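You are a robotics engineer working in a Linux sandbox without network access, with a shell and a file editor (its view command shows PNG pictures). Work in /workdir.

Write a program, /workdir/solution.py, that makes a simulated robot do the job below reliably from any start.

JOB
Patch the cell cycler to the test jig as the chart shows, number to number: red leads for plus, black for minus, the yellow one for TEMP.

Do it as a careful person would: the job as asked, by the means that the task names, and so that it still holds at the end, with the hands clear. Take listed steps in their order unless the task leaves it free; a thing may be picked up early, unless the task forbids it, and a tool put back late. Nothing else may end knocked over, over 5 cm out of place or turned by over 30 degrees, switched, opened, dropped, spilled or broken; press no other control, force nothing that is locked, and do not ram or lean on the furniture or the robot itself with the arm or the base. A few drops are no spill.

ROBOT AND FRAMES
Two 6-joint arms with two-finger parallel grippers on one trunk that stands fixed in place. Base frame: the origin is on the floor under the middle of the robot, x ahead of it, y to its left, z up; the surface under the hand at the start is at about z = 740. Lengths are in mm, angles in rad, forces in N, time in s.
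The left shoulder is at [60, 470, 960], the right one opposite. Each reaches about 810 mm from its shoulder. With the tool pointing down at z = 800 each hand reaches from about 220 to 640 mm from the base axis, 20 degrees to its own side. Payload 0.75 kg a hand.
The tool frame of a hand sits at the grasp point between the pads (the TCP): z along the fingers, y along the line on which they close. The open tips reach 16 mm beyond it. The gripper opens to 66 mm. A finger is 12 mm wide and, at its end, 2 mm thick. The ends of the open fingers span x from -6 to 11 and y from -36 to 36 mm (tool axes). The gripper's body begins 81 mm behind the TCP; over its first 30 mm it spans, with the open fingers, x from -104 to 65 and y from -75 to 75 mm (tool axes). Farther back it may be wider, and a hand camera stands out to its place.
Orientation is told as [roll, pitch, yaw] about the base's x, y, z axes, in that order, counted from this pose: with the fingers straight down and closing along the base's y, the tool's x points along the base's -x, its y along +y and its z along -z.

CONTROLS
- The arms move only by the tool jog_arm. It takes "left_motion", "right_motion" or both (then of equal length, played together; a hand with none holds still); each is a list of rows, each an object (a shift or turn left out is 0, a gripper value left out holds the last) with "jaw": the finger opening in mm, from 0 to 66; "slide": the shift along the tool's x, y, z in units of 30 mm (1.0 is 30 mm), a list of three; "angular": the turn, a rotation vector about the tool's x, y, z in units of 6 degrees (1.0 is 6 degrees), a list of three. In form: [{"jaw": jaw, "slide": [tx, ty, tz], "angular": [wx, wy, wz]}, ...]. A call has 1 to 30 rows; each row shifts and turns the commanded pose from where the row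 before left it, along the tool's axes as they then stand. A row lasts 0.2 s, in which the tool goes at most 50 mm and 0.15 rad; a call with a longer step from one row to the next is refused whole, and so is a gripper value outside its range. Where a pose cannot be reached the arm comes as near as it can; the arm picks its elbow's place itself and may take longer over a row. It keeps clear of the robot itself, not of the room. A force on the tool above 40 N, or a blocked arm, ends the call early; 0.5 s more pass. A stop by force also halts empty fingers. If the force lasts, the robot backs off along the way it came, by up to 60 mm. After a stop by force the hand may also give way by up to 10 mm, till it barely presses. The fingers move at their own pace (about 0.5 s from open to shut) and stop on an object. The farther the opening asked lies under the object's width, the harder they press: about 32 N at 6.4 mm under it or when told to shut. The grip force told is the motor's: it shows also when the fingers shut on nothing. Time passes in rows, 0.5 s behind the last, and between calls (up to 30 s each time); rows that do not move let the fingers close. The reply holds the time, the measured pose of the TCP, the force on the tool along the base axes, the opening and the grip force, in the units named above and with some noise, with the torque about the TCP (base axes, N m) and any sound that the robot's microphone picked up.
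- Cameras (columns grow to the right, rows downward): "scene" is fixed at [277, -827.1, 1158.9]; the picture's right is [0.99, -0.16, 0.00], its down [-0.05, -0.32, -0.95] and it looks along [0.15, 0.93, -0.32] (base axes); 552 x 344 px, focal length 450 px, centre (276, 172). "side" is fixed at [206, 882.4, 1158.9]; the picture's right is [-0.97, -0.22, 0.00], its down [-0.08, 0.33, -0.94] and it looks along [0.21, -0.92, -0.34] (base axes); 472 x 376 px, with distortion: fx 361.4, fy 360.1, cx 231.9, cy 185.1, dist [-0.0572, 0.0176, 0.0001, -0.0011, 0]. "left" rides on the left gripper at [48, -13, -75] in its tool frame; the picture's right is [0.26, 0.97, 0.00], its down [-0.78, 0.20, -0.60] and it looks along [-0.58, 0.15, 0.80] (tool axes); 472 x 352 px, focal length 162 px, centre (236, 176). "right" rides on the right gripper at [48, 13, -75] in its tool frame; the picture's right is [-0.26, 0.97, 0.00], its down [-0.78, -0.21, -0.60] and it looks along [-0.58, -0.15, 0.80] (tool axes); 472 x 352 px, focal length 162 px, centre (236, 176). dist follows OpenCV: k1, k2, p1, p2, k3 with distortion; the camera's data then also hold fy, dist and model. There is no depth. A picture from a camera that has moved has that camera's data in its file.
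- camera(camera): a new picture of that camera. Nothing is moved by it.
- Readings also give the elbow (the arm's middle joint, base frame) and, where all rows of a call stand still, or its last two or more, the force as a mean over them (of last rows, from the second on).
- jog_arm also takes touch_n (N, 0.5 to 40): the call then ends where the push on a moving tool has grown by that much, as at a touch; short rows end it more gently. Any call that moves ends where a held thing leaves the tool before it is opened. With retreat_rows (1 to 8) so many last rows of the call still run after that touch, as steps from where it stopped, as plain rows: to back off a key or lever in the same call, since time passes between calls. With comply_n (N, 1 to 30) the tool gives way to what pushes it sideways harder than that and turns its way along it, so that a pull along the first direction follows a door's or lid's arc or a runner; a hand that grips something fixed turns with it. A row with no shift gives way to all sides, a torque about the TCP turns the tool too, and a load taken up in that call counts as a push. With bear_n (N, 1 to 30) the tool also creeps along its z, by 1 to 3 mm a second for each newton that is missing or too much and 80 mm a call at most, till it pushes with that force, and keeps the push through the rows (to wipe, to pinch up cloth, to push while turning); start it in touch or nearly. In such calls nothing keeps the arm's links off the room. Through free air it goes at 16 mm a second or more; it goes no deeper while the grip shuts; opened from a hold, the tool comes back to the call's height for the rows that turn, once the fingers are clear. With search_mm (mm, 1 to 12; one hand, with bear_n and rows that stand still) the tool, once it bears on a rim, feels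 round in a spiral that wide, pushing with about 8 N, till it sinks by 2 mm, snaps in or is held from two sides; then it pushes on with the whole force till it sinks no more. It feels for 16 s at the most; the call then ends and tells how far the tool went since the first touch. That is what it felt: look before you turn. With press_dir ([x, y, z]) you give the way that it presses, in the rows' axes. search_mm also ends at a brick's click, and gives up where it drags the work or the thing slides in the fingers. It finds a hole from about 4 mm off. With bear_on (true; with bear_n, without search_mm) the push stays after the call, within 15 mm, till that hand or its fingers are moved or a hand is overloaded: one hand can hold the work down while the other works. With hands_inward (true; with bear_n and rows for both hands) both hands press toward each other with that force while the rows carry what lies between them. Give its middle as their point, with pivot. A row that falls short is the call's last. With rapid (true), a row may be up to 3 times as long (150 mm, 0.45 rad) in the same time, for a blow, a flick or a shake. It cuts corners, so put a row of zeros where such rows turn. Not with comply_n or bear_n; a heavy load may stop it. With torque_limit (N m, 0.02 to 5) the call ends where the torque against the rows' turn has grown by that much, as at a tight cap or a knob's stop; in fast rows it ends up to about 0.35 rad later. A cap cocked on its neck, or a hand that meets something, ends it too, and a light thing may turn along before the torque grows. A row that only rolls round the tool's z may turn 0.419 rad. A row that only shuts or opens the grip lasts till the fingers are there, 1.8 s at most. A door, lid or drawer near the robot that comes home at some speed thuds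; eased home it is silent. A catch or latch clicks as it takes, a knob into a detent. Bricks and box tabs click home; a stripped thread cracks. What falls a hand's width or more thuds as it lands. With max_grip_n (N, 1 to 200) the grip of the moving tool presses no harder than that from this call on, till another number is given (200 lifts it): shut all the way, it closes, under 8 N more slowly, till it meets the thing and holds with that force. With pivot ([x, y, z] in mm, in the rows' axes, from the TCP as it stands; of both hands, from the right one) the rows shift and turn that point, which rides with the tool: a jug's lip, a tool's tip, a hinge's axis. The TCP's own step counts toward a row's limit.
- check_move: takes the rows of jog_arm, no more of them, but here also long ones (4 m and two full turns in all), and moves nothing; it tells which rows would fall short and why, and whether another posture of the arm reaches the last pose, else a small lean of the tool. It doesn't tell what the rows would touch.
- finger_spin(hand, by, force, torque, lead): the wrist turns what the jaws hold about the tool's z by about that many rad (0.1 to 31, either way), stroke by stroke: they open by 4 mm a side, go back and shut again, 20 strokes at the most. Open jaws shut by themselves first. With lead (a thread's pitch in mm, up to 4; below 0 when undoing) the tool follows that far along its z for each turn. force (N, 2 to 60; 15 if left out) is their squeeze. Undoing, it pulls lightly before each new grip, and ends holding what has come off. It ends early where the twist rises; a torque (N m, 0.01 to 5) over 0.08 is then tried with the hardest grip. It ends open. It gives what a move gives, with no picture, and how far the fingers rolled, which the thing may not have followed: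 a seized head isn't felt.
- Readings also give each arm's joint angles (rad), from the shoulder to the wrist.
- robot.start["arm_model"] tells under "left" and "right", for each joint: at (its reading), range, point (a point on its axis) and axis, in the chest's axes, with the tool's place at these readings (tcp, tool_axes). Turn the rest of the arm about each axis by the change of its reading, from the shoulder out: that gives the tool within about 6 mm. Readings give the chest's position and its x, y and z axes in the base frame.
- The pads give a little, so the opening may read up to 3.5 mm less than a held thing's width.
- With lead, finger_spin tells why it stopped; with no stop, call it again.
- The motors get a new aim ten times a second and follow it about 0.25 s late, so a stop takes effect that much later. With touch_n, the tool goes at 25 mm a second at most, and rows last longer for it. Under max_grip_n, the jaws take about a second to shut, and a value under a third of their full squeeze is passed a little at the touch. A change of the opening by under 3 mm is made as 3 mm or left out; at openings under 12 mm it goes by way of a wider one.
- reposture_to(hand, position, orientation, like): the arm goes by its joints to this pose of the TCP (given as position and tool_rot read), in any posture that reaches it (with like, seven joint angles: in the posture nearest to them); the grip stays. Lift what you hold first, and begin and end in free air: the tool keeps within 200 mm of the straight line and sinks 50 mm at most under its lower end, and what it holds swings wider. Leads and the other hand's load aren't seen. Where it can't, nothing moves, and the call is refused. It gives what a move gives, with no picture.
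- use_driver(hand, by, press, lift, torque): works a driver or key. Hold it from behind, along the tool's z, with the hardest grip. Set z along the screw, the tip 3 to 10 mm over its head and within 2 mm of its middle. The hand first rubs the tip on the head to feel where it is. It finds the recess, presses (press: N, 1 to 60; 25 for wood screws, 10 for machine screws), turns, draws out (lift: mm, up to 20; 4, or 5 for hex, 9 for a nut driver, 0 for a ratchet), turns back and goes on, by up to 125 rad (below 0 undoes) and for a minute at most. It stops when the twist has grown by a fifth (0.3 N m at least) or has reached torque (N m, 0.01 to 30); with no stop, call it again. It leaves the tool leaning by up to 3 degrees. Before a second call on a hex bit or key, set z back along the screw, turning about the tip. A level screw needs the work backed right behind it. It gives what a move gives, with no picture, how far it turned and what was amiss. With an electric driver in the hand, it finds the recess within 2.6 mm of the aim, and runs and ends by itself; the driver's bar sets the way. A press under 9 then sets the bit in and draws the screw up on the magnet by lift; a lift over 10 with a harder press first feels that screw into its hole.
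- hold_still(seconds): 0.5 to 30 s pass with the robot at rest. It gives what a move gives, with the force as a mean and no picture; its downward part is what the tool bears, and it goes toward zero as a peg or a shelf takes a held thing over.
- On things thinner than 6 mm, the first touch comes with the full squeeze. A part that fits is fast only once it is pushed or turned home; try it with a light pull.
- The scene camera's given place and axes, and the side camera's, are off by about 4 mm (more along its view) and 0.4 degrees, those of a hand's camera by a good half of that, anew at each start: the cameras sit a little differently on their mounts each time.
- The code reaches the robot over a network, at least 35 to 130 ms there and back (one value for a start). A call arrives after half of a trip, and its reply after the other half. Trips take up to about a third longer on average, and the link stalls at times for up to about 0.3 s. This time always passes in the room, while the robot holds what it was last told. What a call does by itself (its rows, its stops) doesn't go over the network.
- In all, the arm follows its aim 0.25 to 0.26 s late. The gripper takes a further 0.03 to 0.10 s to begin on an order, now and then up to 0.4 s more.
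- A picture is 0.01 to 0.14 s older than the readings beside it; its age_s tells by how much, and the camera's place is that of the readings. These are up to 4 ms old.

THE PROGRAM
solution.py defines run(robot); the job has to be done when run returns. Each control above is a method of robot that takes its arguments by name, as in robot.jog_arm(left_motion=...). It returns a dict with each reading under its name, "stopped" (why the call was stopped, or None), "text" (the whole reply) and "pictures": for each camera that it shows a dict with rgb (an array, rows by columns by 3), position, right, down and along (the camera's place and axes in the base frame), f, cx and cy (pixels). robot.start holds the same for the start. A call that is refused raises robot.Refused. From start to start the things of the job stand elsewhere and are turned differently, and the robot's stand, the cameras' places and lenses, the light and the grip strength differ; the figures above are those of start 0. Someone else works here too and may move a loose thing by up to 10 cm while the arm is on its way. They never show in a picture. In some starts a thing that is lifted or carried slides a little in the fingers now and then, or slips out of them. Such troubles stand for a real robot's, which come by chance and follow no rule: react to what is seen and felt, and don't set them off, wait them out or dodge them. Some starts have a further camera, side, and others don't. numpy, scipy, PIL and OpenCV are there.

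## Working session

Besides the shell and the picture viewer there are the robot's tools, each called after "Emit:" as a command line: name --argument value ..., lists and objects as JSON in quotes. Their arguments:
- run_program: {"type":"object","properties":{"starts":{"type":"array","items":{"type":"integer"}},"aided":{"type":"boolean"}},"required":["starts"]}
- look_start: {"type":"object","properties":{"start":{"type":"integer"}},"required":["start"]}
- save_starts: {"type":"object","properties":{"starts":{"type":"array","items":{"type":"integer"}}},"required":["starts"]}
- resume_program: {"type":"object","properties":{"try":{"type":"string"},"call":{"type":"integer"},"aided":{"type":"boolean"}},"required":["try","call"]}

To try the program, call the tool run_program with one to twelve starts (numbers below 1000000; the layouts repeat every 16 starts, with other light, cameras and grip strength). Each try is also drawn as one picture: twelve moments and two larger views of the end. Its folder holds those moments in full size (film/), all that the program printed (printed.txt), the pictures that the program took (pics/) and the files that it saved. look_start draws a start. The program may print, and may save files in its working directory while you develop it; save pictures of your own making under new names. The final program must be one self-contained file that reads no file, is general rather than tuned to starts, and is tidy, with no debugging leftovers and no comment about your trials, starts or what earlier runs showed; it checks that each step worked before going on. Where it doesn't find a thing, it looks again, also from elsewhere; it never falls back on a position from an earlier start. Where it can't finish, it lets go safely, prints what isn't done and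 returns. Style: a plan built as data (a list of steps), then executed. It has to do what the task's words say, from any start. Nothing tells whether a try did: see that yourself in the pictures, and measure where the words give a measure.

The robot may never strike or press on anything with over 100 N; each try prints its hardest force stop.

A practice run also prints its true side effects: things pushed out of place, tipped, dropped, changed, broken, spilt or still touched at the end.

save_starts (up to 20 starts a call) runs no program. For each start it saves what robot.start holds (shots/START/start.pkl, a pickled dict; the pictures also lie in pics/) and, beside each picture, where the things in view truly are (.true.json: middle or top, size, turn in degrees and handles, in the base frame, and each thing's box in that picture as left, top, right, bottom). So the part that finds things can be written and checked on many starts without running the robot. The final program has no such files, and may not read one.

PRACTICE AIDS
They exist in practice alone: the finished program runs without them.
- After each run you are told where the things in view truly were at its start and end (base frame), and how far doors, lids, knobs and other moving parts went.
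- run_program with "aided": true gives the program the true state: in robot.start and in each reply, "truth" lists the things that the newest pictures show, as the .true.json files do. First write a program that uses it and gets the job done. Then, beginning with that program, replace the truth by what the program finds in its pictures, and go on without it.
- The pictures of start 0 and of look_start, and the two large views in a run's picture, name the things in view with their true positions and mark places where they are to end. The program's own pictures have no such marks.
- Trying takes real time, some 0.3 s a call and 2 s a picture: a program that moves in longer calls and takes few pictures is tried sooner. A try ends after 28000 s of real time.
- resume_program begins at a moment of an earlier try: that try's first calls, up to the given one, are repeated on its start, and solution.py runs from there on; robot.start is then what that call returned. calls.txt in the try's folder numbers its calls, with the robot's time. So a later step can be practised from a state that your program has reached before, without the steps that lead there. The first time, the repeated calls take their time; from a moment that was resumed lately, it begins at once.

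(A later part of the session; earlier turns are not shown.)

View /workdir/v/m.png

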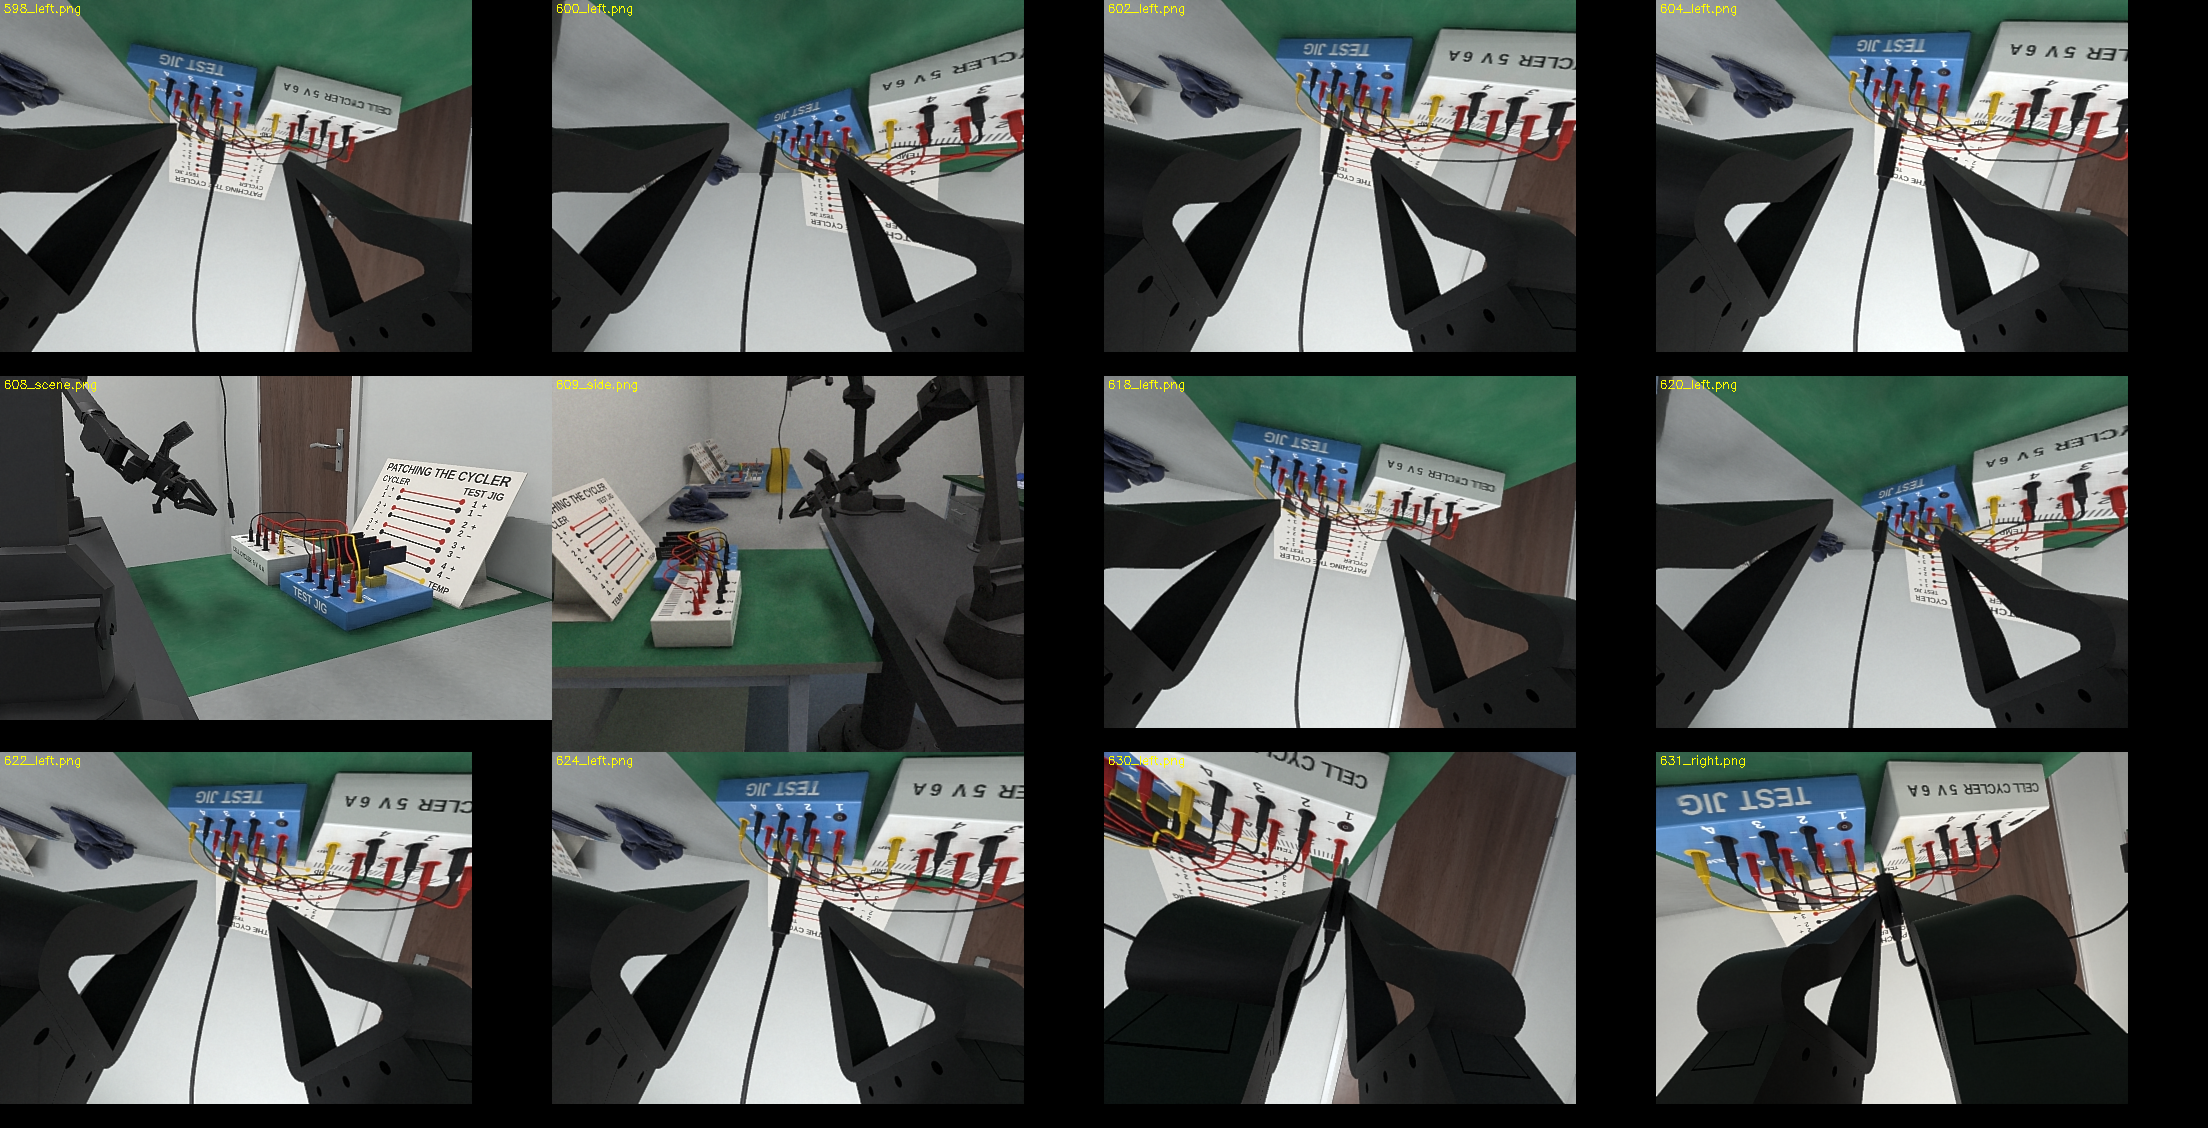

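Emit:
run_program --starts '[100,101,102,103,104,105,106,107,108,109,110,111]'

```text
start 100: the program ran to its end; ended at 1009 s after 663 calls; force stops 0; side effects: none; picture: runs/037_start100/film.png
truly, at the start (base frame, mm): red lead middle [324.0, 311.0, 742.0]; red plug middle [437.0, 331.0, 746.0], turned 92.0 degrees; red plug middle [438.0, 298.0, 746.0], turned 92.0 degrees; black lead middle [312.0, 248.0, 742.0]; black plug middle [425.0, 264.0, 746.0], turned 90.0 degrees; black plug middle [425.0, 232.0, 746.0], turned 90.0 degrees; red lead middle [277.0, 181.0, 742.0]; red plug middle [390.0, 202.0, 746.0], turned 92.0 degrees; red plug middle [391.0, 169.0, 746.0], turned 92.0 degrees; black lead middle [277.0, 121.0, 742.0]; black plug middle [390.0, 139.0, 746.0], turned 91.0 degrees; black plug middle [390.0, 106.0, 746.0], turned 91.0 degrees; yellow lead middle [313.0, 58.0, 742.0]; yellow plug middle [426.0, 75.0, 746.0], turned 90.0 degrees; yellow plug middle [426.0, 43.0, 746.0], turned 90.0 degrees; red lead middle [312.0, -16.0, 742.0]
truly, at the end (base frame, mm): red lead middle [586.0, 47.0, 852.0]; red plug middle [542.0, -87.0, 794.0], turned -51.0 degrees; red plug middle [552.0, 185.0, 819.0], turned -91.0 degrees; black lead middle [541.0, 46.0, 859.0]; black plug middle [500.0, -87.0, 794.0], turned -43.0 degrees; black plug middle [510.0, 185.0, 819.0], turned -91.0 degrees; red lead middle [587.0, 94.0, 847.0]; red plug middle [541.0, -41.0, 794.0], turned -44.0 degrees; red plug middle [552.0, 231.0, 819.0], turned -86.0 degrees; black lead middle [543.0, -1.0, 862.0]; black plug middle [501.0, -133.0, 794.0], turned -48.0 degrees; black plug middle [510.0, 139.0, 819.0], turned -95.0 degrees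; yellow lead middle [564.0, -47.0, 858.0]; yellow plug middle [522.0, -179.0, 794.0], turned -35.0 degrees; yellow plug middle [530.0, 93.0, 819.0], turned -114.0 degrees; red lead middle [585.0, 141.0, 839.0]
All nine leads are plugged in.

start 101: the program ran to its end; ended at 939 s after 598 calls; force stops 0; side effects: none; picture: runs/037_start101/film.png
truly, at the start (base frame, mm): red lead middle [303.0, 323.0, 742.0]; red plug middle [417.0, 330.0, 746.0], turned 85.0 degrees; red plug middle [414.0, 297.0, 746.0], turned 85.0 degrees; black lead middle [312.0, 248.0, 742.0]; black plug middle [425.0, 264.0, 746.0], turned 90.0 degrees; black plug middle [425.0, 232.0, 746.0], turned 90.0 degrees; red lead middle [315.0, 179.0, 742.0]; red plug middle [428.0, 196.0, 746.0], turned 91.0 degrees; red plug middle [428.0, 164.0, 746.0], turned 91.0 degrees; black lead middle [314.0, 111.0, 742.0]; black plug middle [426.0, 132.0, 746.0], turned 92.0 degrees; black plug middle [428.0, 99.0, 746.0], turned 92.0 degrees; yellow lead middle [312.0, 50.0, 742.0]; yellow plug middle [425.0, 66.0, 746.0], turned 90.0 degrees; yellow plug middle [425.0, 34.0, 746.0], turned 90.0 degrees; red lead middle [311.0, -9.0, 742.0]
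truly, at the end (base frame, mm): red lead middle [611.0, 58.0, 857.0]; red plug middle [589.0, -74.0, 794.0], turned -51.0 degrees; red plug middle [552.0, 185.0, 819.0], turned -91.0 degrees; black lead middle [568.0, 58.0, 856.0]; black plug middle [547.0, -73.0, 794.0], turned -50.0 degrees; black plug middle [510.0, 185.0, 819.0], turned -90.0 degrees; red lead middle [613.0, 105.0, 852.0]; red plug middle [590.0, -28.0, 794.0], turned -49.0 degrees; red plug middle [552.0, 231.0, 819.0], turned -84.0 degrees; black lead middle [568.0, 12.0, 856.0]; black plug middle [546.0, -119.0, 794.0], turned -49.0 degrees; black plug middle [510.0, 139.0, 819.0], turned -98.0 degrees; yellow lead middle [582.0, -34.0, 857.0]; yellow plug middle [565.0, -166.0, 794.0], turned -52.0 degrees; yellow plug middle [530.0, 93.0, 819.0], turned -108.0 degrees; red lead middle [614.0, 153.0, 847.0]
All nine leads are plugged in.

start 102: the program ran to its end; ended at 1043 s after 668 calls; force stops 0; side effects: none; picture: runs/037_start102/film.png
truly, at the start (base frame, mm): red lead middle [276.0, 321.0, 742.0]; red plug middle [390.0, 335.0, 746.0], turned 88.0 degrees; red plug middle [389.0, 302.0, 746.0], turned 88.0 degrees; black lead middle [292.0, 260.0, 742.0]; black plug middle [407.0, 263.0, 746.0], turned 84.0 degrees; black plug middle [403.0, 231.0, 746.0], turned 84.0 degrees; red lead middle [310.0, 176.0, 742.0]; red plug middle [423.0, 195.0, 746.0], turned 91.0 degrees; red plug middle [424.0, 162.0, 746.0], turned 91.0 degrees; black lead middle [324.0, 120.0, 742.0]; black plug middle [438.0, 132.0, 746.0], turned 87.0 degrees; black plug middle [436.0, 99.0, 746.0], turned 87.0 degrees; yellow lead middle [325.0, 51.0, 742.0]; yellow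 plug middle [438.0, 67.0, 746.0], turned 90.0 degrees; yellow plug middle [438.0, 34.0, 746.0], turned 90.0 degrees; red lead middle [297.0, -24.0, 742.0]
truly, at the end (base frame, mm): red lead middle [602.0, 52.0, 854.0]; red plug middle [574.0, -83.0, 794.0], turned -50.0 degrees; red plug middle [552.0, 185.0, 819.0], turned -101.0 degrees; black lead middle [558.0, 53.0, 863.0]; black plug middle [532.0, -77.0, 794.0], turned -47.0 degrees; black plug middle [510.0, 185.0, 819.0], turned -94.0 degrees; red lead middle [606.0, 100.0, 851.0]; red plug middle [581.0, -37.0, 794.0], turned -51.0 degrees; red plug middle [552.0, 231.0, 819.0], turned -84.0 degrees; black lead middle [558.0, 8.0, 855.0]; black plug middle [526.0, -122.0, 794.0], turned -35.0 degrees; black plug middle [510.0, 139.0, 819.0], turned -112.0 degrees; yellow lead middle [572.0, -40.0, 857.0]; yellow plug middle [539.0, -171.0, 794.0], turned -55.0 degrees; yellow plug middle [530.0, 93.0, 819.0], turned -102.0 degrees; red lead middle [609.0, 148.0, 846.0]
4-: the pin did not find the hole in the cycler
All nine leads are plugged in.

start 103: the program ran to its end; ended at 1170 s after 762 calls; force stops 0; side effects: none; picture: runs/037_start103/film.png
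truly, at the start (base frame, mm): red lead middle [291.0, 320.0, 742.0]; red plug middle [406.0, 328.0, 746.0], turned 85.0 degrees; red plug middle [403.0, 295.0, 746.0], turned 85.0 degrees; black lead middle [312.0, 248.0, 742.0]; black plug middle [425.0, 264.0, 746.0], turned 90.0 degrees; black plug middle [425.0, 232.0, 746.0], turned 90.0 degrees; red lead middle [307.0, 183.0, 742.0]; red plug middle [420.0, 200.0, 746.0], turned 90.0 degrees; red plug middle [420.0, 167.0, 746.0], turned 90.0 degrees; black lead middle [308.0, 114.0, 743.0]; black plug middle [418.0, 136.0, 746.0], turned 89.0 degrees; black plug middle [424.0, 102.0, 746.0], turned 93.0 degrees; yellow lead middle [261.0, 95.0, 743.0]; yellow plug middle [370.0, 59.0, 746.0], turned 68.0 degrees; yellow plug middle [356.0, 31.0, 746.0], turned 64.0 degrees; red lead middle [350.0, -20.0, 742.0]
truly, at the end (base frame, mm): red lead middle [610.0, 98.0, 852.0]; red plug middle [594.0, -43.0, 794.0], turned -50.0 degrees; red plug middle [552.0, 231.0, 819.0], turned -87.0 degrees; black lead middle [565.0, 50.0, 853.0]; black plug middle [554.0, -91.0, 794.0], turned -40.0 degrees; black plug middle [510.0, 185.0, 819.0], turned -109.0 degrees; red lead middle [610.0, 145.0, 849.0]; red plug middle [593.0, 3.0, 794.0], turned -44.0 degrees; red plug middle [552.0, 277.0, 819.0], turned -79.0 degrees; black lead middle [543.0, 3.0, 823.0]; black plug middle [556.0, -137.0, 794.0], turned 73.0 degrees; black plug middle [510.0, 139.0, 819.0], turned 67.0 degrees; yellow lead middle [583.0, -43.0, 859.0]; yellow plug middle [577.0, -182.0, 794.0], turned -46.0 degrees; yellow plug middle [530.0, 93.0, 819.0], turned -113.0 degrees; red lead middle [606.0, 52.0, 853.0]
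All nine leads are plugged in.

start 104: the program ran to its end; ended at 1066 s after 631 calls; force stops 0; side effects: none; picture: runs/037_start104/film.png
truly, at the start (base frame, mm): red lead middle [301.0, 338.0, 742.0]; red plug middle [415.0, 330.0, 746.0], turned 78.0 degrees; red plug middle [409.0, 298.0, 746.0], turned 78.0 degrees; black lead middle [312.0, 248.0, 742.0]; black plug middle [425.0, 264.0, 746.0], turned 90.0 degrees; black plug middle [425.0, 232.0, 746.0], turned 90.0 degrees; red lead middle [276.0, 200.0, 742.0]; red plug middle [391.0, 199.0, 746.0], turned 81.0 degrees; red plug middle [386.0, 167.0, 746.0], turned 81.0 degrees; black lead middle [296.0, 105.0, 742.0]; black plug middle [408.0, 130.0, 746.0], turned 94.0 degrees; black plug middle [411.0, 97.0, 746.0], turned 94.0 degrees; yellow lead middle [297.0, 54.0, 742.0]; yellow plug middle [411.0, 66.0, 746.0], turned 88.0 degrees; yellow plug middle [410.0, 34.0, 746.0], turned 88.0 degrees; red lead middle [272.0, -27.0, 742.0]
truly, at the end (base frame, mm): red lead middle [608.0, 98.0, 849.0]; red plug middle [590.0, -44.0, 794.0], turned -44.0 degrees; red plug middle [552.0, 231.0, 819.0], turned -101.0 degrees; black lead middle [563.0, 50.0, 857.0]; black plug middle [547.0, -89.0, 794.0], turned -51.0 degrees; black plug middle [510.0, 185.0, 819.0], turned -92.0 degrees; red lead middle [609.0, 145.0, 847.0]; red plug middle [591.0, 2.0, 794.0], turned -45.0 degrees; red plug middle [552.0, 277.0, 819.0], turned -82.0 degrees; black lead middle [563.0, 4.0, 853.0]; black plug middle [547.0, -135.0, 794.0], turned -40.0 degrees; black plug middle [510.0, 139.0, 819.0], turned -112.0 degrees; yellow lead middle [581.0, -41.0, 854.0]; yellow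 plug middle [566.0, -181.0, 794.0], turned -41.0 degrees; yellow plug middle [530.0, 93.0, 819.0], turned -114.0 degrees; red lead middle [608.0, 5.0, 852.0]
1+: another lead lies against the plug
All nine leads are plugged in.

start 105: the program ran to its end; ended at 1010 s after 618 calls; force stops 0; side effects: none; picture: runs/037_start105/film.png
truly, at the start (base frame, mm): red lead middle [319.0, 325.0, 742.0]; red plug middle [433.0, 336.0, 746.0], turned 87.0 degrees; red plug middle [432.0, 303.0, 746.0], turned 87.0 degrees; black lead middle [319.0, 238.0, 742.0]; black plug middle [431.0, 260.0, 746.0], turned 93.0 degrees; black plug middle [433.0, 227.0, 746.0], turned 93.0 degrees; red lead middle [281.0, 184.0, 742.0]; red plug middle [394.0, 198.0, 746.0], turned 88.0 degrees; red plug middle [393.0, 165.0, 746.0], turned 88.0 degrees; black lead middle [315.0, 121.0, 742.0]; black plug middle [429.0, 130.0, 746.0], turned 86.0 degrees; black plug middle [427.0, 97.0, 746.0], turned 86.0 degrees; yellow lead middle [299.0, 43.0, 742.0]; yellow plug middle [413.0, 62.0, 746.0], turned 91.0 degrees; yellow plug middle [413.0, 29.0, 746.0], turned 91.0 degrees; red lead middle [306.0, -19.0, 742.0]
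truly, at the end (base frame, mm): red lead middle [589.0, 48.0, 852.0]; red plug middle [547.0, -85.0, 794.0], turned -53.0 degrees; red plug middle [552.0, 185.0, 819.0], turned -90.0 degrees; black lead middle [545.0, 47.0, 855.0]; black plug middle [505.0, -87.0, 794.0], turned -46.0 degrees; black plug middle [510.0, 185.0, 819.0], turned -96.0 degrees; red lead middle [589.0, 95.0, 846.0]; red plug middle [545.0, -39.0, 794.0], turned -42.0 degrees; red plug middle [552.0, 231.0, 819.0], turned -91.0 degrees; black lead middle [544.0, 0.0, 857.0]; black plug middle [508.0, -133.0, 794.0], turned -32.0 degrees; black plug middle [510.0, 139.0, 819.0], turned -115.0 degrees; yellow lead middle [567.0, -45.0, 858.0]; yellow plug middle [530.0, -178.0, 794.0], turned -37.0 degrees; yellow plug middle [530.0, 93.0, 819.0], turned -115.0 degrees; red lead middle [588.0, 143.0, 841.0]
All nine leads are plugged in.

start 106: the program ran to its end; ended at 1102 s after 685 calls; force stops 0; side effects: none; picture: runs/037_start106/film.png
truly, at the start (base frame, mm): red lead middle [323.0, 326.0, 742.0]; red plug middle [438.0, 331.0, 746.0], turned 84.0 degrees; red plug middle [435.0, 298.0, 746.0], turned 84.0 degrees; black lead middle [304.0, 255.0, 742.0]; black plug middle [418.0, 266.0, 746.0], turned 87.0 degrees; black plug middle [416.0, 233.0, 746.0], turned 87.0 degrees; red lead middle [298.0, 193.0, 742.0]; red plug middle [413.0, 196.0, 746.0], turned 83.0 degrees; red plug middle [409.0, 163.0, 746.0], turned 83.0 degrees; black lead middle [312.0, 116.0, 742.0]; black plug middle [425.0, 132.0, 746.0], turned 90.0 degrees; black plug middle [425.0, 100.0, 746.0], turned 90.0 degrees; yellow lead middle [303.0, 49.0, 742.0]; yellow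 plug middle [416.0, 67.0, 746.0], turned 91.0 degrees; yellow plug middle [417.0, 34.0, 746.0], turned 91.0 degrees; red lead middle [312.0, -16.0, 742.0]
truly, at the end (base frame, mm): red lead middle [591.0, 48.0, 852.0]; red plug middle [552.0, -85.0, 794.0], turned -49.0 degrees; red plug middle [552.0, 185.0, 819.0], turned -91.0 degrees; black lead middle [547.0, 47.0, 857.0]; black plug middle [510.0, -85.0, 794.0], turned -56.0 degrees; black plug middle [510.0, 185.0, 819.0], turned -93.0 degrees; red lead middle [593.0, 96.0, 846.0]; red plug middle [552.0, -39.0, 794.0], turned -44.0 degrees; red plug middle [552.0, 231.0, 819.0], turned -85.0 degrees; black lead middle [545.0, 0.0, 857.0]; black plug middle [510.0, -131.0, 794.0], turned -43.0 degrees; black plug middle [510.0, 139.0, 819.0], turned -97.0 degrees; yellow lead middle [567.0, -45.0, 859.0]; yellow plug middle [530.0, -177.0, 794.0], turned -53.0 degrees; yellow plug middle [530.0, 93.0, 819.0], turned -110.0 degrees; red lead middle [590.0, 144.0, 838.0]
All nine leads are plugged in.

start 107: the program ran to its end; ended at 1036 s after 679 calls; force stops 0; side effects: none; picture: runs/037_start107/film.png
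truly, at the start (base frame, mm): red lead middle [311.0, 314.0, 742.0]; red plug middle [425.0, 331.0, 746.0], turned 90.0 degrees; red plug middle [425.0, 298.0, 746.0], turned 90.0 degrees; black lead middle [311.0, 256.0, 742.0]; black plug middle [425.0, 267.0, 746.0], turned 87.0 degrees; black plug middle [424.0, 234.0, 746.0], turned 87.0 degrees; red lead middle [305.0, 182.0, 742.0]; red plug middle [419.0, 195.0, 746.0], turned 88.0 degrees; red plug middle [418.0, 162.0, 746.0], turned 88.0 degrees; black lead middle [312.0, 116.0, 742.0]; black plug middle [425.0, 133.0, 746.0], turned 90.0 degrees; black plug middle [425.0, 100.0, 746.0], turned 90.0 degrees; yellow lead middle [323.0, 47.0, 742.0]; yellow plug middle [436.0, 61.0, 746.0], turned 89.0 degrees; yellow plug middle [436.0, 28.0, 746.0], turned 89.0 degrees; red lead middle [312.0, -16.0, 742.0]
truly, at the end (base frame, mm): red lead middle [610.0, 57.0, 852.0]; red plug middle [587.0, -78.0, 794.0], turned -48.0 degrees; red plug middle [552.0, 185.0, 819.0], turned -90.0 degrees; black lead middle [565.0, 55.0, 861.0]; black plug middle [545.0, -76.0, 794.0], turned -56.0 degrees; black plug middle [510.0, 185.0, 819.0], turned -91.0 degrees; red lead middle [612.0, 105.0, 848.0]; red plug middle [590.0, -32.0, 794.0], turned -48.0 degrees; red plug middle [552.0, 231.0, 819.0], turned -86.0 degrees; black lead middle [566.0, 12.0, 853.0]; black plug middle [542.0, -121.0, 794.0], turned -48.0 degrees; black plug middle [510.0, 139.0, 819.0], turned -95.0 degrees; yellow lead middle [583.0, -35.0, 855.0]; yellow plug middle [559.0, -169.0, 794.0], turned -47.0 degrees; yellow plug middle [530.0, 93.0, 819.0], turned -99.0 degrees; red lead middle [612.0, 152.0, 842.0]
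4-: the pin did not find the hole in the cycler
All nine leads are plugged in.

start 108: the program ran to its end; ended at 1125 s after 735 calls; force stops 0; side effects: none; picture: runs/037_start108/film.png
truly, at the start (base frame, mm): red lead middle [304.0, 309.0, 742.0]; red plug middle [418.0, 326.0, 746.0], turned 90.0 degrees; red plug middle [418.0, 293.0, 746.0], turned 90.0 degrees; black lead middle [307.0, 254.0, 742.0]; black plug middle [422.0, 264.0, 746.0], turned 87.0 degrees; black plug middle [420.0, 231.0, 746.0], turned 87.0 degrees; red lead middle [318.0, 179.0, 742.0]; red plug middle [431.0, 197.0, 746.0], turned 91.0 degrees; red plug middle [432.0, 164.0, 746.0], turned 91.0 degrees; black lead middle [314.0, 114.0, 742.0]; black plug middle [428.0, 132.0, 746.0], turned 91.0 degrees; black plug middle [428.0, 99.0, 746.0], turned 91.0 degrees; yellow lead middle [301.0, 59.0, 742.0]; yellow plug middle [415.0, 66.0, 746.0], turned 85.0 degrees; yellow plug middle [412.0, 33.0, 746.0], turned 85.0 degrees; red lead middle [295.0, -33.0, 742.0]
truly, at the end (base frame, mm): red lead middle [589.0, 49.0, 852.0]; red plug middle [545.0, -83.0, 794.0], turned -43.0 degrees; red plug middle [552.0, 185.0, 819.0], turned -90.0 degrees; black lead middle [544.0, 48.0, 853.0]; black plug middle [503.0, -85.0, 794.0], turned -44.0 degrees; black plug middle [510.0, 185.0, 819.0], turned -96.0 degrees; red lead middle [589.0, 95.0, 847.0]; red plug middle [543.0, -37.0, 794.0], turned -49.0 degrees; red plug middle [552.0, 231.0, 819.0], turned -85.0 degrees; black lead middle [546.0, 2.0, 855.0]; black plug middle [505.0, -131.0, 794.0], turned -45.0 degrees; black plug middle [510.0, 139.0, 819.0], turned -97.0 degrees; yellow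 lead middle [566.0, -45.0, 858.0]; yellow plug middle [526.0, -176.0, 794.0], turned -43.0 degrees; yellow plug middle [530.0, 93.0, 819.0], turned -113.0 degrees; red lead middle [587.0, 143.0, 840.0]
All nine leads are plugged in.

start 109: the program ran to its end; ended at 1006 s after 638 calls; force stops 0; side effects: none; picture: runs/037_start109/film.png
truly, at the start (base frame, mm): red lead middle [280.0, 319.0, 742.0]; red plug middle [394.0, 333.0, 746.0], turned 89.0 degrees; red plug middle [393.0, 300.0, 746.0], turned 89.0 degrees; black lead middle [313.0, 246.0, 742.0]; black plug middle [426.0, 261.0, 746.0], turned 89.0 degrees; black plug middle [426.0, 228.0, 746.0], turned 89.0 degrees; red lead middle [280.0, 167.0, 742.0]; red plug middle [391.0, 196.0, 746.0], turned 97.0 degrees; red plug middle [394.0, 163.0, 746.0], turned 97.0 degrees; black lead middle [301.0, 117.0, 742.0]; black plug middle [416.0, 128.0, 746.0], turned 87.0 degrees; black plug middle [414.0, 95.0, 746.0], turned 87.0 degrees; yellow lead middle [291.0, 56.0, 742.0]; yellow plug middle [405.0, 63.0, 746.0], turned 85.0 degrees; yellow plug middle [403.0, 30.0, 746.0], turned 85.0 degrees; red lead middle [279.0, -24.0, 742.0]
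truly, at the end (base frame, mm): red lead middle [604.0, 54.0, 853.0]; red plug middle [576.0, -81.0, 794.0], turned -50.0 degrees; red plug middle [552.0, 185.0, 819.0], turned -90.0 degrees; black lead middle [558.0, 51.0, 859.0]; black plug middle [534.0, -84.0, 794.0], turned -54.0 degrees; black plug middle [510.0, 185.0, 819.0], turned -90.0 degrees; red lead middle [604.0, 101.0, 847.0]; red plug middle [573.0, -35.0, 794.0], turned -44.0 degrees; red plug middle [552.0, 231.0, 819.0], turned -86.0 degrees; black lead middle [560.0, 5.0, 858.0]; black plug middle [537.0, -129.0, 794.0], turned -48.0 degrees; black plug middle [510.0, 139.0, 819.0], turned -109.0 degrees; yellow lead middle [583.0, -39.0, 858.0]; yellow plug middle [560.0, -174.0, 794.0], turned -44.0 degrees; yellow plug middle [530.0, 93.0, 819.0], turned -100.0 degrees; red lead middle [602.0, 148.0, 843.0]
2-: a plug has shifted in the fingers
All nine leads are plugged in.

start 110: the program ran to its end; ended at 1018 s after 640 calls; force stops 0; side effects: none; picture: runs/037_start110/film.png
truly, at the start (base frame, mm): red lead middle [296.0, 323.0, 742.0]; red plug middle [410.0, 335.0, 746.0], turned 88.0 degrees; red plug middle [408.0, 302.0, 746.0], turned 88.0 degrees; black lead middle [294.0, 262.0, 742.0]; black plug middle [408.0, 270.0, 746.0], turned 86.0 degrees; black plug middle [406.0, 237.0, 746.0], turned 86.0 degrees; red lead middle [323.0, 183.0, 742.0]; red plug middle [437.0, 197.0, 746.0], turned 89.0 degrees; red plug middle [436.0, 164.0, 746.0], turned 89.0 degrees; black lead middle [286.0, 126.0, 742.0]; black plug middle [400.0, 132.0, 746.0], turned 85.0 degrees; black plug middle [397.0, 99.0, 746.0], turned 85.0 degrees; yellow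 lead middle [279.0, 41.0, 742.0]; yellow plug middle [390.0, 68.0, 746.0], turned 95.0 degrees; yellow plug middle [394.0, 35.0, 746.0], turned 95.0 degrees; red lead middle [302.0, -12.0, 742.0]
truly, at the end (base frame, mm): red lead middle [593.0, 46.0, 854.0]; red plug middle [563.0, -93.0, 794.0], turned -53.0 degrees; red plug middle [552.0, 185.0, 819.0], turned -91.0 degrees; black lead middle [550.0, 45.0, 854.0]; black plug middle [521.0, -95.0, 794.0], turned -49.0 degrees; black plug middle [510.0, 185.0, 819.0], turned -91.0 degrees; red lead middle [594.0, 93.0, 849.0]; red plug middle [561.0, -47.0, 794.0], turned -45.0 degrees; red plug middle [552.0, 231.0, 819.0], turned -88.0 degrees; black lead middle [548.0, -2.0, 856.0]; black plug middle [523.0, -140.0, 794.0], turned -31.0 degrees; black plug middle [510.0, 139.0, 819.0], turned -112.0 degrees; yellow lead middle [572.0, -47.0, 859.0]; yellow plug middle [546.0, -185.0, 794.0], turned -53.0 degrees; yellow plug middle [530.0, 93.0, 819.0], turned -102.0 degrees; red lead middle [592.0, 141.0, 842.0]
All nine leads are plugged in.

start 111: the program ran to its end; ended at 990 s after 642 calls; force stops 0; side effects: none; picture: runs/037_start111/film.png
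truly, at the start (base frame, mm): red lead middle [312.0, 329.0, 742.0]; red plug middle [427.0, 330.0, 746.0], turned 82.0 degrees; red plug middle [423.0, 297.0, 746.0], turned 82.0 degrees; black lead middle [285.0, 247.0, 742.0]; black plug middle [399.0, 259.0, 746.0], turned 88.0 degrees; black plug middle [397.0, 226.0, 746.0], turned 88.0 degrees; red lead middle [311.0, 182.0, 742.0]; red plug middle [425.0, 199.0, 746.0], turned 90.0 degrees; red plug middle [425.0, 166.0, 746.0], turned 90.0 degrees; black lead middle [313.0, 115.0, 742.0]; black plug middle [426.0, 133.0, 746.0], turned 91.0 degrees; black plug middle [427.0, 100.0, 746.0], turned 91.0 degrees; yellow lead middle [278.0, 46.0, 742.0]; yellow plug middle [391.0, 62.0, 746.0], turned 90.0 degrees; yellow plug middle [391.0, 29.0, 746.0], turned 90.0 degrees; red lead middle [313.0, -2.0, 743.0]
truly, at the end (base frame, mm): red lead middle [597.0, 47.0, 852.0]; red plug middle [570.0, -93.0, 794.0], turned -49.0 degrees; red plug middle [552.0, 185.0, 819.0], turned -90.0 degrees; black lead middle [553.0, 46.0, 853.0]; black plug middle [528.0, -94.0, 794.0], turned -46.0 degrees; black plug middle [510.0, 185.0, 819.0], turned -94.0 degrees; red lead middle [598.0, 94.0, 848.0]; red plug middle [569.0, -47.0, 794.0], turned -44.0 degrees; red plug middle [552.0, 231.0, 819.0], turned -89.0 degrees; black lead middle [553.0, 0.0, 854.0]; black plug middle [528.0, -140.0, 795.0], turned -36.0 degrees; black plug middle [510.0, 139.0, 819.0], turned -113.0 degrees; yellow lead middle [573.0, -46.0, 857.0]; yellow plug middle [549.0, -186.0, 794.0], turned -40.0 degrees; yellow plug middle [530.0, 93.0, 819.0], turned -116.0 degrees; red lead middle [596.0, 142.0, 840.0]
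All nine leads are plugged in.
```

```bash
cd /workdir && ls runs/037_start103 runs/037_start103/film && python - <<'E'
from PIL import Image
import glob
for f in sorted(glob.glob('runs/037_start103/film/*'))[-4:]:
    try: print(f, Image.open(f).size)
    except Exception as e: print(f)
print(Image.open('runs/037_start103/film.png').size)
E
for d in runs/037*; do echo $d $(ls $d/pics | grep png | tail -5 | xargs); done; cmp solution.py runs/037_start103/solution.py
```

```text
runs/037_start103:
calls.txt
film
film.png
pics
printed.txt
solution.py

runs/037_start103/film:
00_0s.png
01_47s.png
02_95s.png
03_133s.png
04_192s.png
05_264s.png
06_373s.png
07_524s.png
08_726s.png
09_855s.png
10_1002s.png
11_1170s.png
runs/037_start103/film/08_726s.png (640, 400)
runs/037_start103/film/09_855s.png (640, 400)
runs/037_start103/film/10_1002s.png (640, 400)
runs/037_start103/film/11_1170s.png (640, 400)
(1280, 1000)
runs/037_start100 696_right.png 708_left.png 710_left.png 713_right.png 715_right.png
runs/037_start101 634_left.png 641_left.png 643_left.png 646_right.png 648_right.png
runs/037_start102 701_right.png 715_left.png 717_left.png 720_right.png 722_right.png
runs/037_start103 801_left.png 810_left.png 812_left.png 815_right.png 817_right.png
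runs/037_start104 667_left.png 676_left.png 678_left.png 681_right.png 684_right.png
runs/037_start105 654_left.png 662_left.png 664_left.png 668_right.png 670_right.png
runs/037_start106 722_left.png 731_left.png 734_left.png 737_right.png 739_right.png
runs/037_start107 716_left.png 725_left.png 727_left.png 730_right.png 732_right.png
runs/037_start108 768_right.png 782_left.png 784_left.png 787_right.png 789_right.png
runs/037_start109 671_right.png 682_left.png 684_left.png 687_right.png 689_right.png
runs/037_start110 676_left.png 686_left.png 688_left.png 691_right.png 693_right.png
runs/037_start111 673_right.png 686_left.png 689_left.png 692_right.png 694_right.png
```

View /workdir/runs/037_start103/film.png

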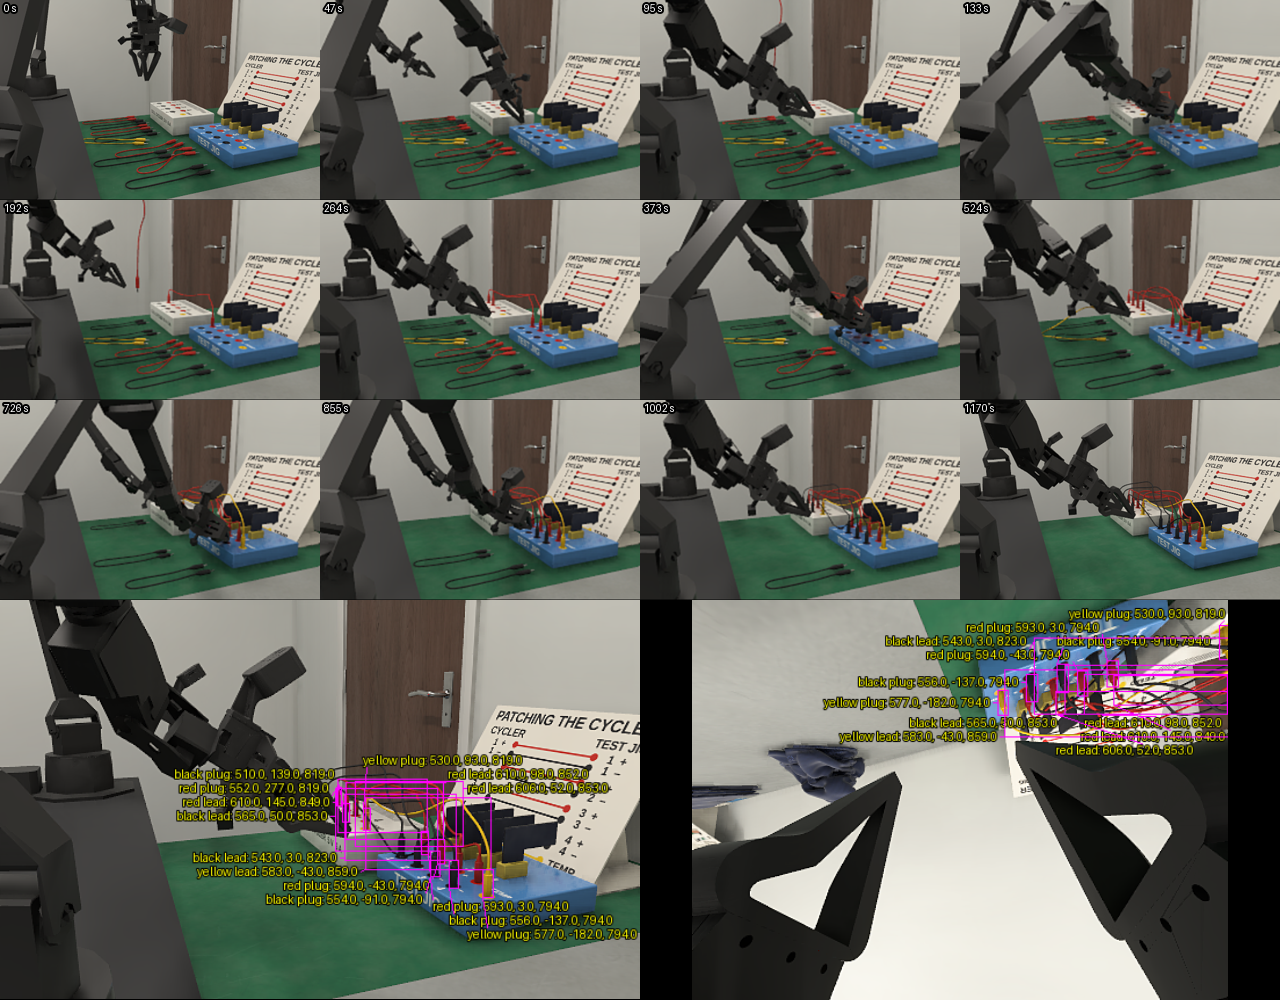

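```bash
cd /workdir && cat > fin2.py <<'E'
import sys, glob, cv2, numpy as np
run = sys.argv[1]
dirs = sorted(glob.glob(f'runs/{run}_*'))
for part in range(0, len(dirs), 6):
    rows = []
    for d in dirs[part:part + 6]:
        row = []
        for f in sorted(glob.glob(d + '/pics/*.png'))[-4:]:
            im = cv2.imread(f)[::-1, ::-1][130:290, 70:390]
            row.append(cv2.resize(im, None, fx=1.6, fy=1.6, interpolation=cv2.INTER_CUBIC))
        row = np.ascontiguousarray(np.hstack(row))
        cv2.putText(row, d.split('start')[1], (4, 248), 0, .7, (0, 255, 255), 2)
        rows.append(row)
    cv2.imwrite(f'v/e{part // 6}.png', np.vstack(rows))
ims = []
for d in dirs:
    im = cv2.imread(sorted(glob.glob(d + '/film/*.png'))[-1])[140:360, 280:620]
    im = cv2.resize(im, None, fx=1.5, fy=1.5, interpolation=cv2.INTER_CUBIC)
    cv2.putText(im, d.split('start')[1], (4, 320), 0, .7, (0, 255, 255), 2)
    ims.append(im)
ims += [ims[0] * 0] * (-len(ims) % 4)
cv2.imwrite('v/e2.png', np.vstack([np.hstack(ims[k:k + 4]) for k in range(0, len(ims), 4)]))
E
python fin2.py 037; for d in runs/037*; do echo $d; cat $d/printed.txt; echo; done | grep -v '^$'
```

```text
runs/037_start100
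All nine leads are plugged in.
runs/037_start101
All nine leads are plugged in.
runs/037_start102
4-: the pin did not find the hole in the cycler
All nine leads are plugged in.
runs/037_start103
All nine leads are plugged in.
runs/037_start104
1+: another lead lies against the plug
All nine leads are plugged in.
runs/037_start105
All nine leads are plugged in.
runs/037_start106
All nine leads are plugged in.
runs/037_start107
4-: the pin did not find the hole in the cycler
All nine leads are plugged in.
runs/037_start108
All nine leads are plugged in.
runs/037_start109
2-: a plug has shifted in the fingers
All nine leads are plugged in.
runs/037_start110
All nine leads are plugged in.
runs/037_start111
All nine leads are plugged in.
```

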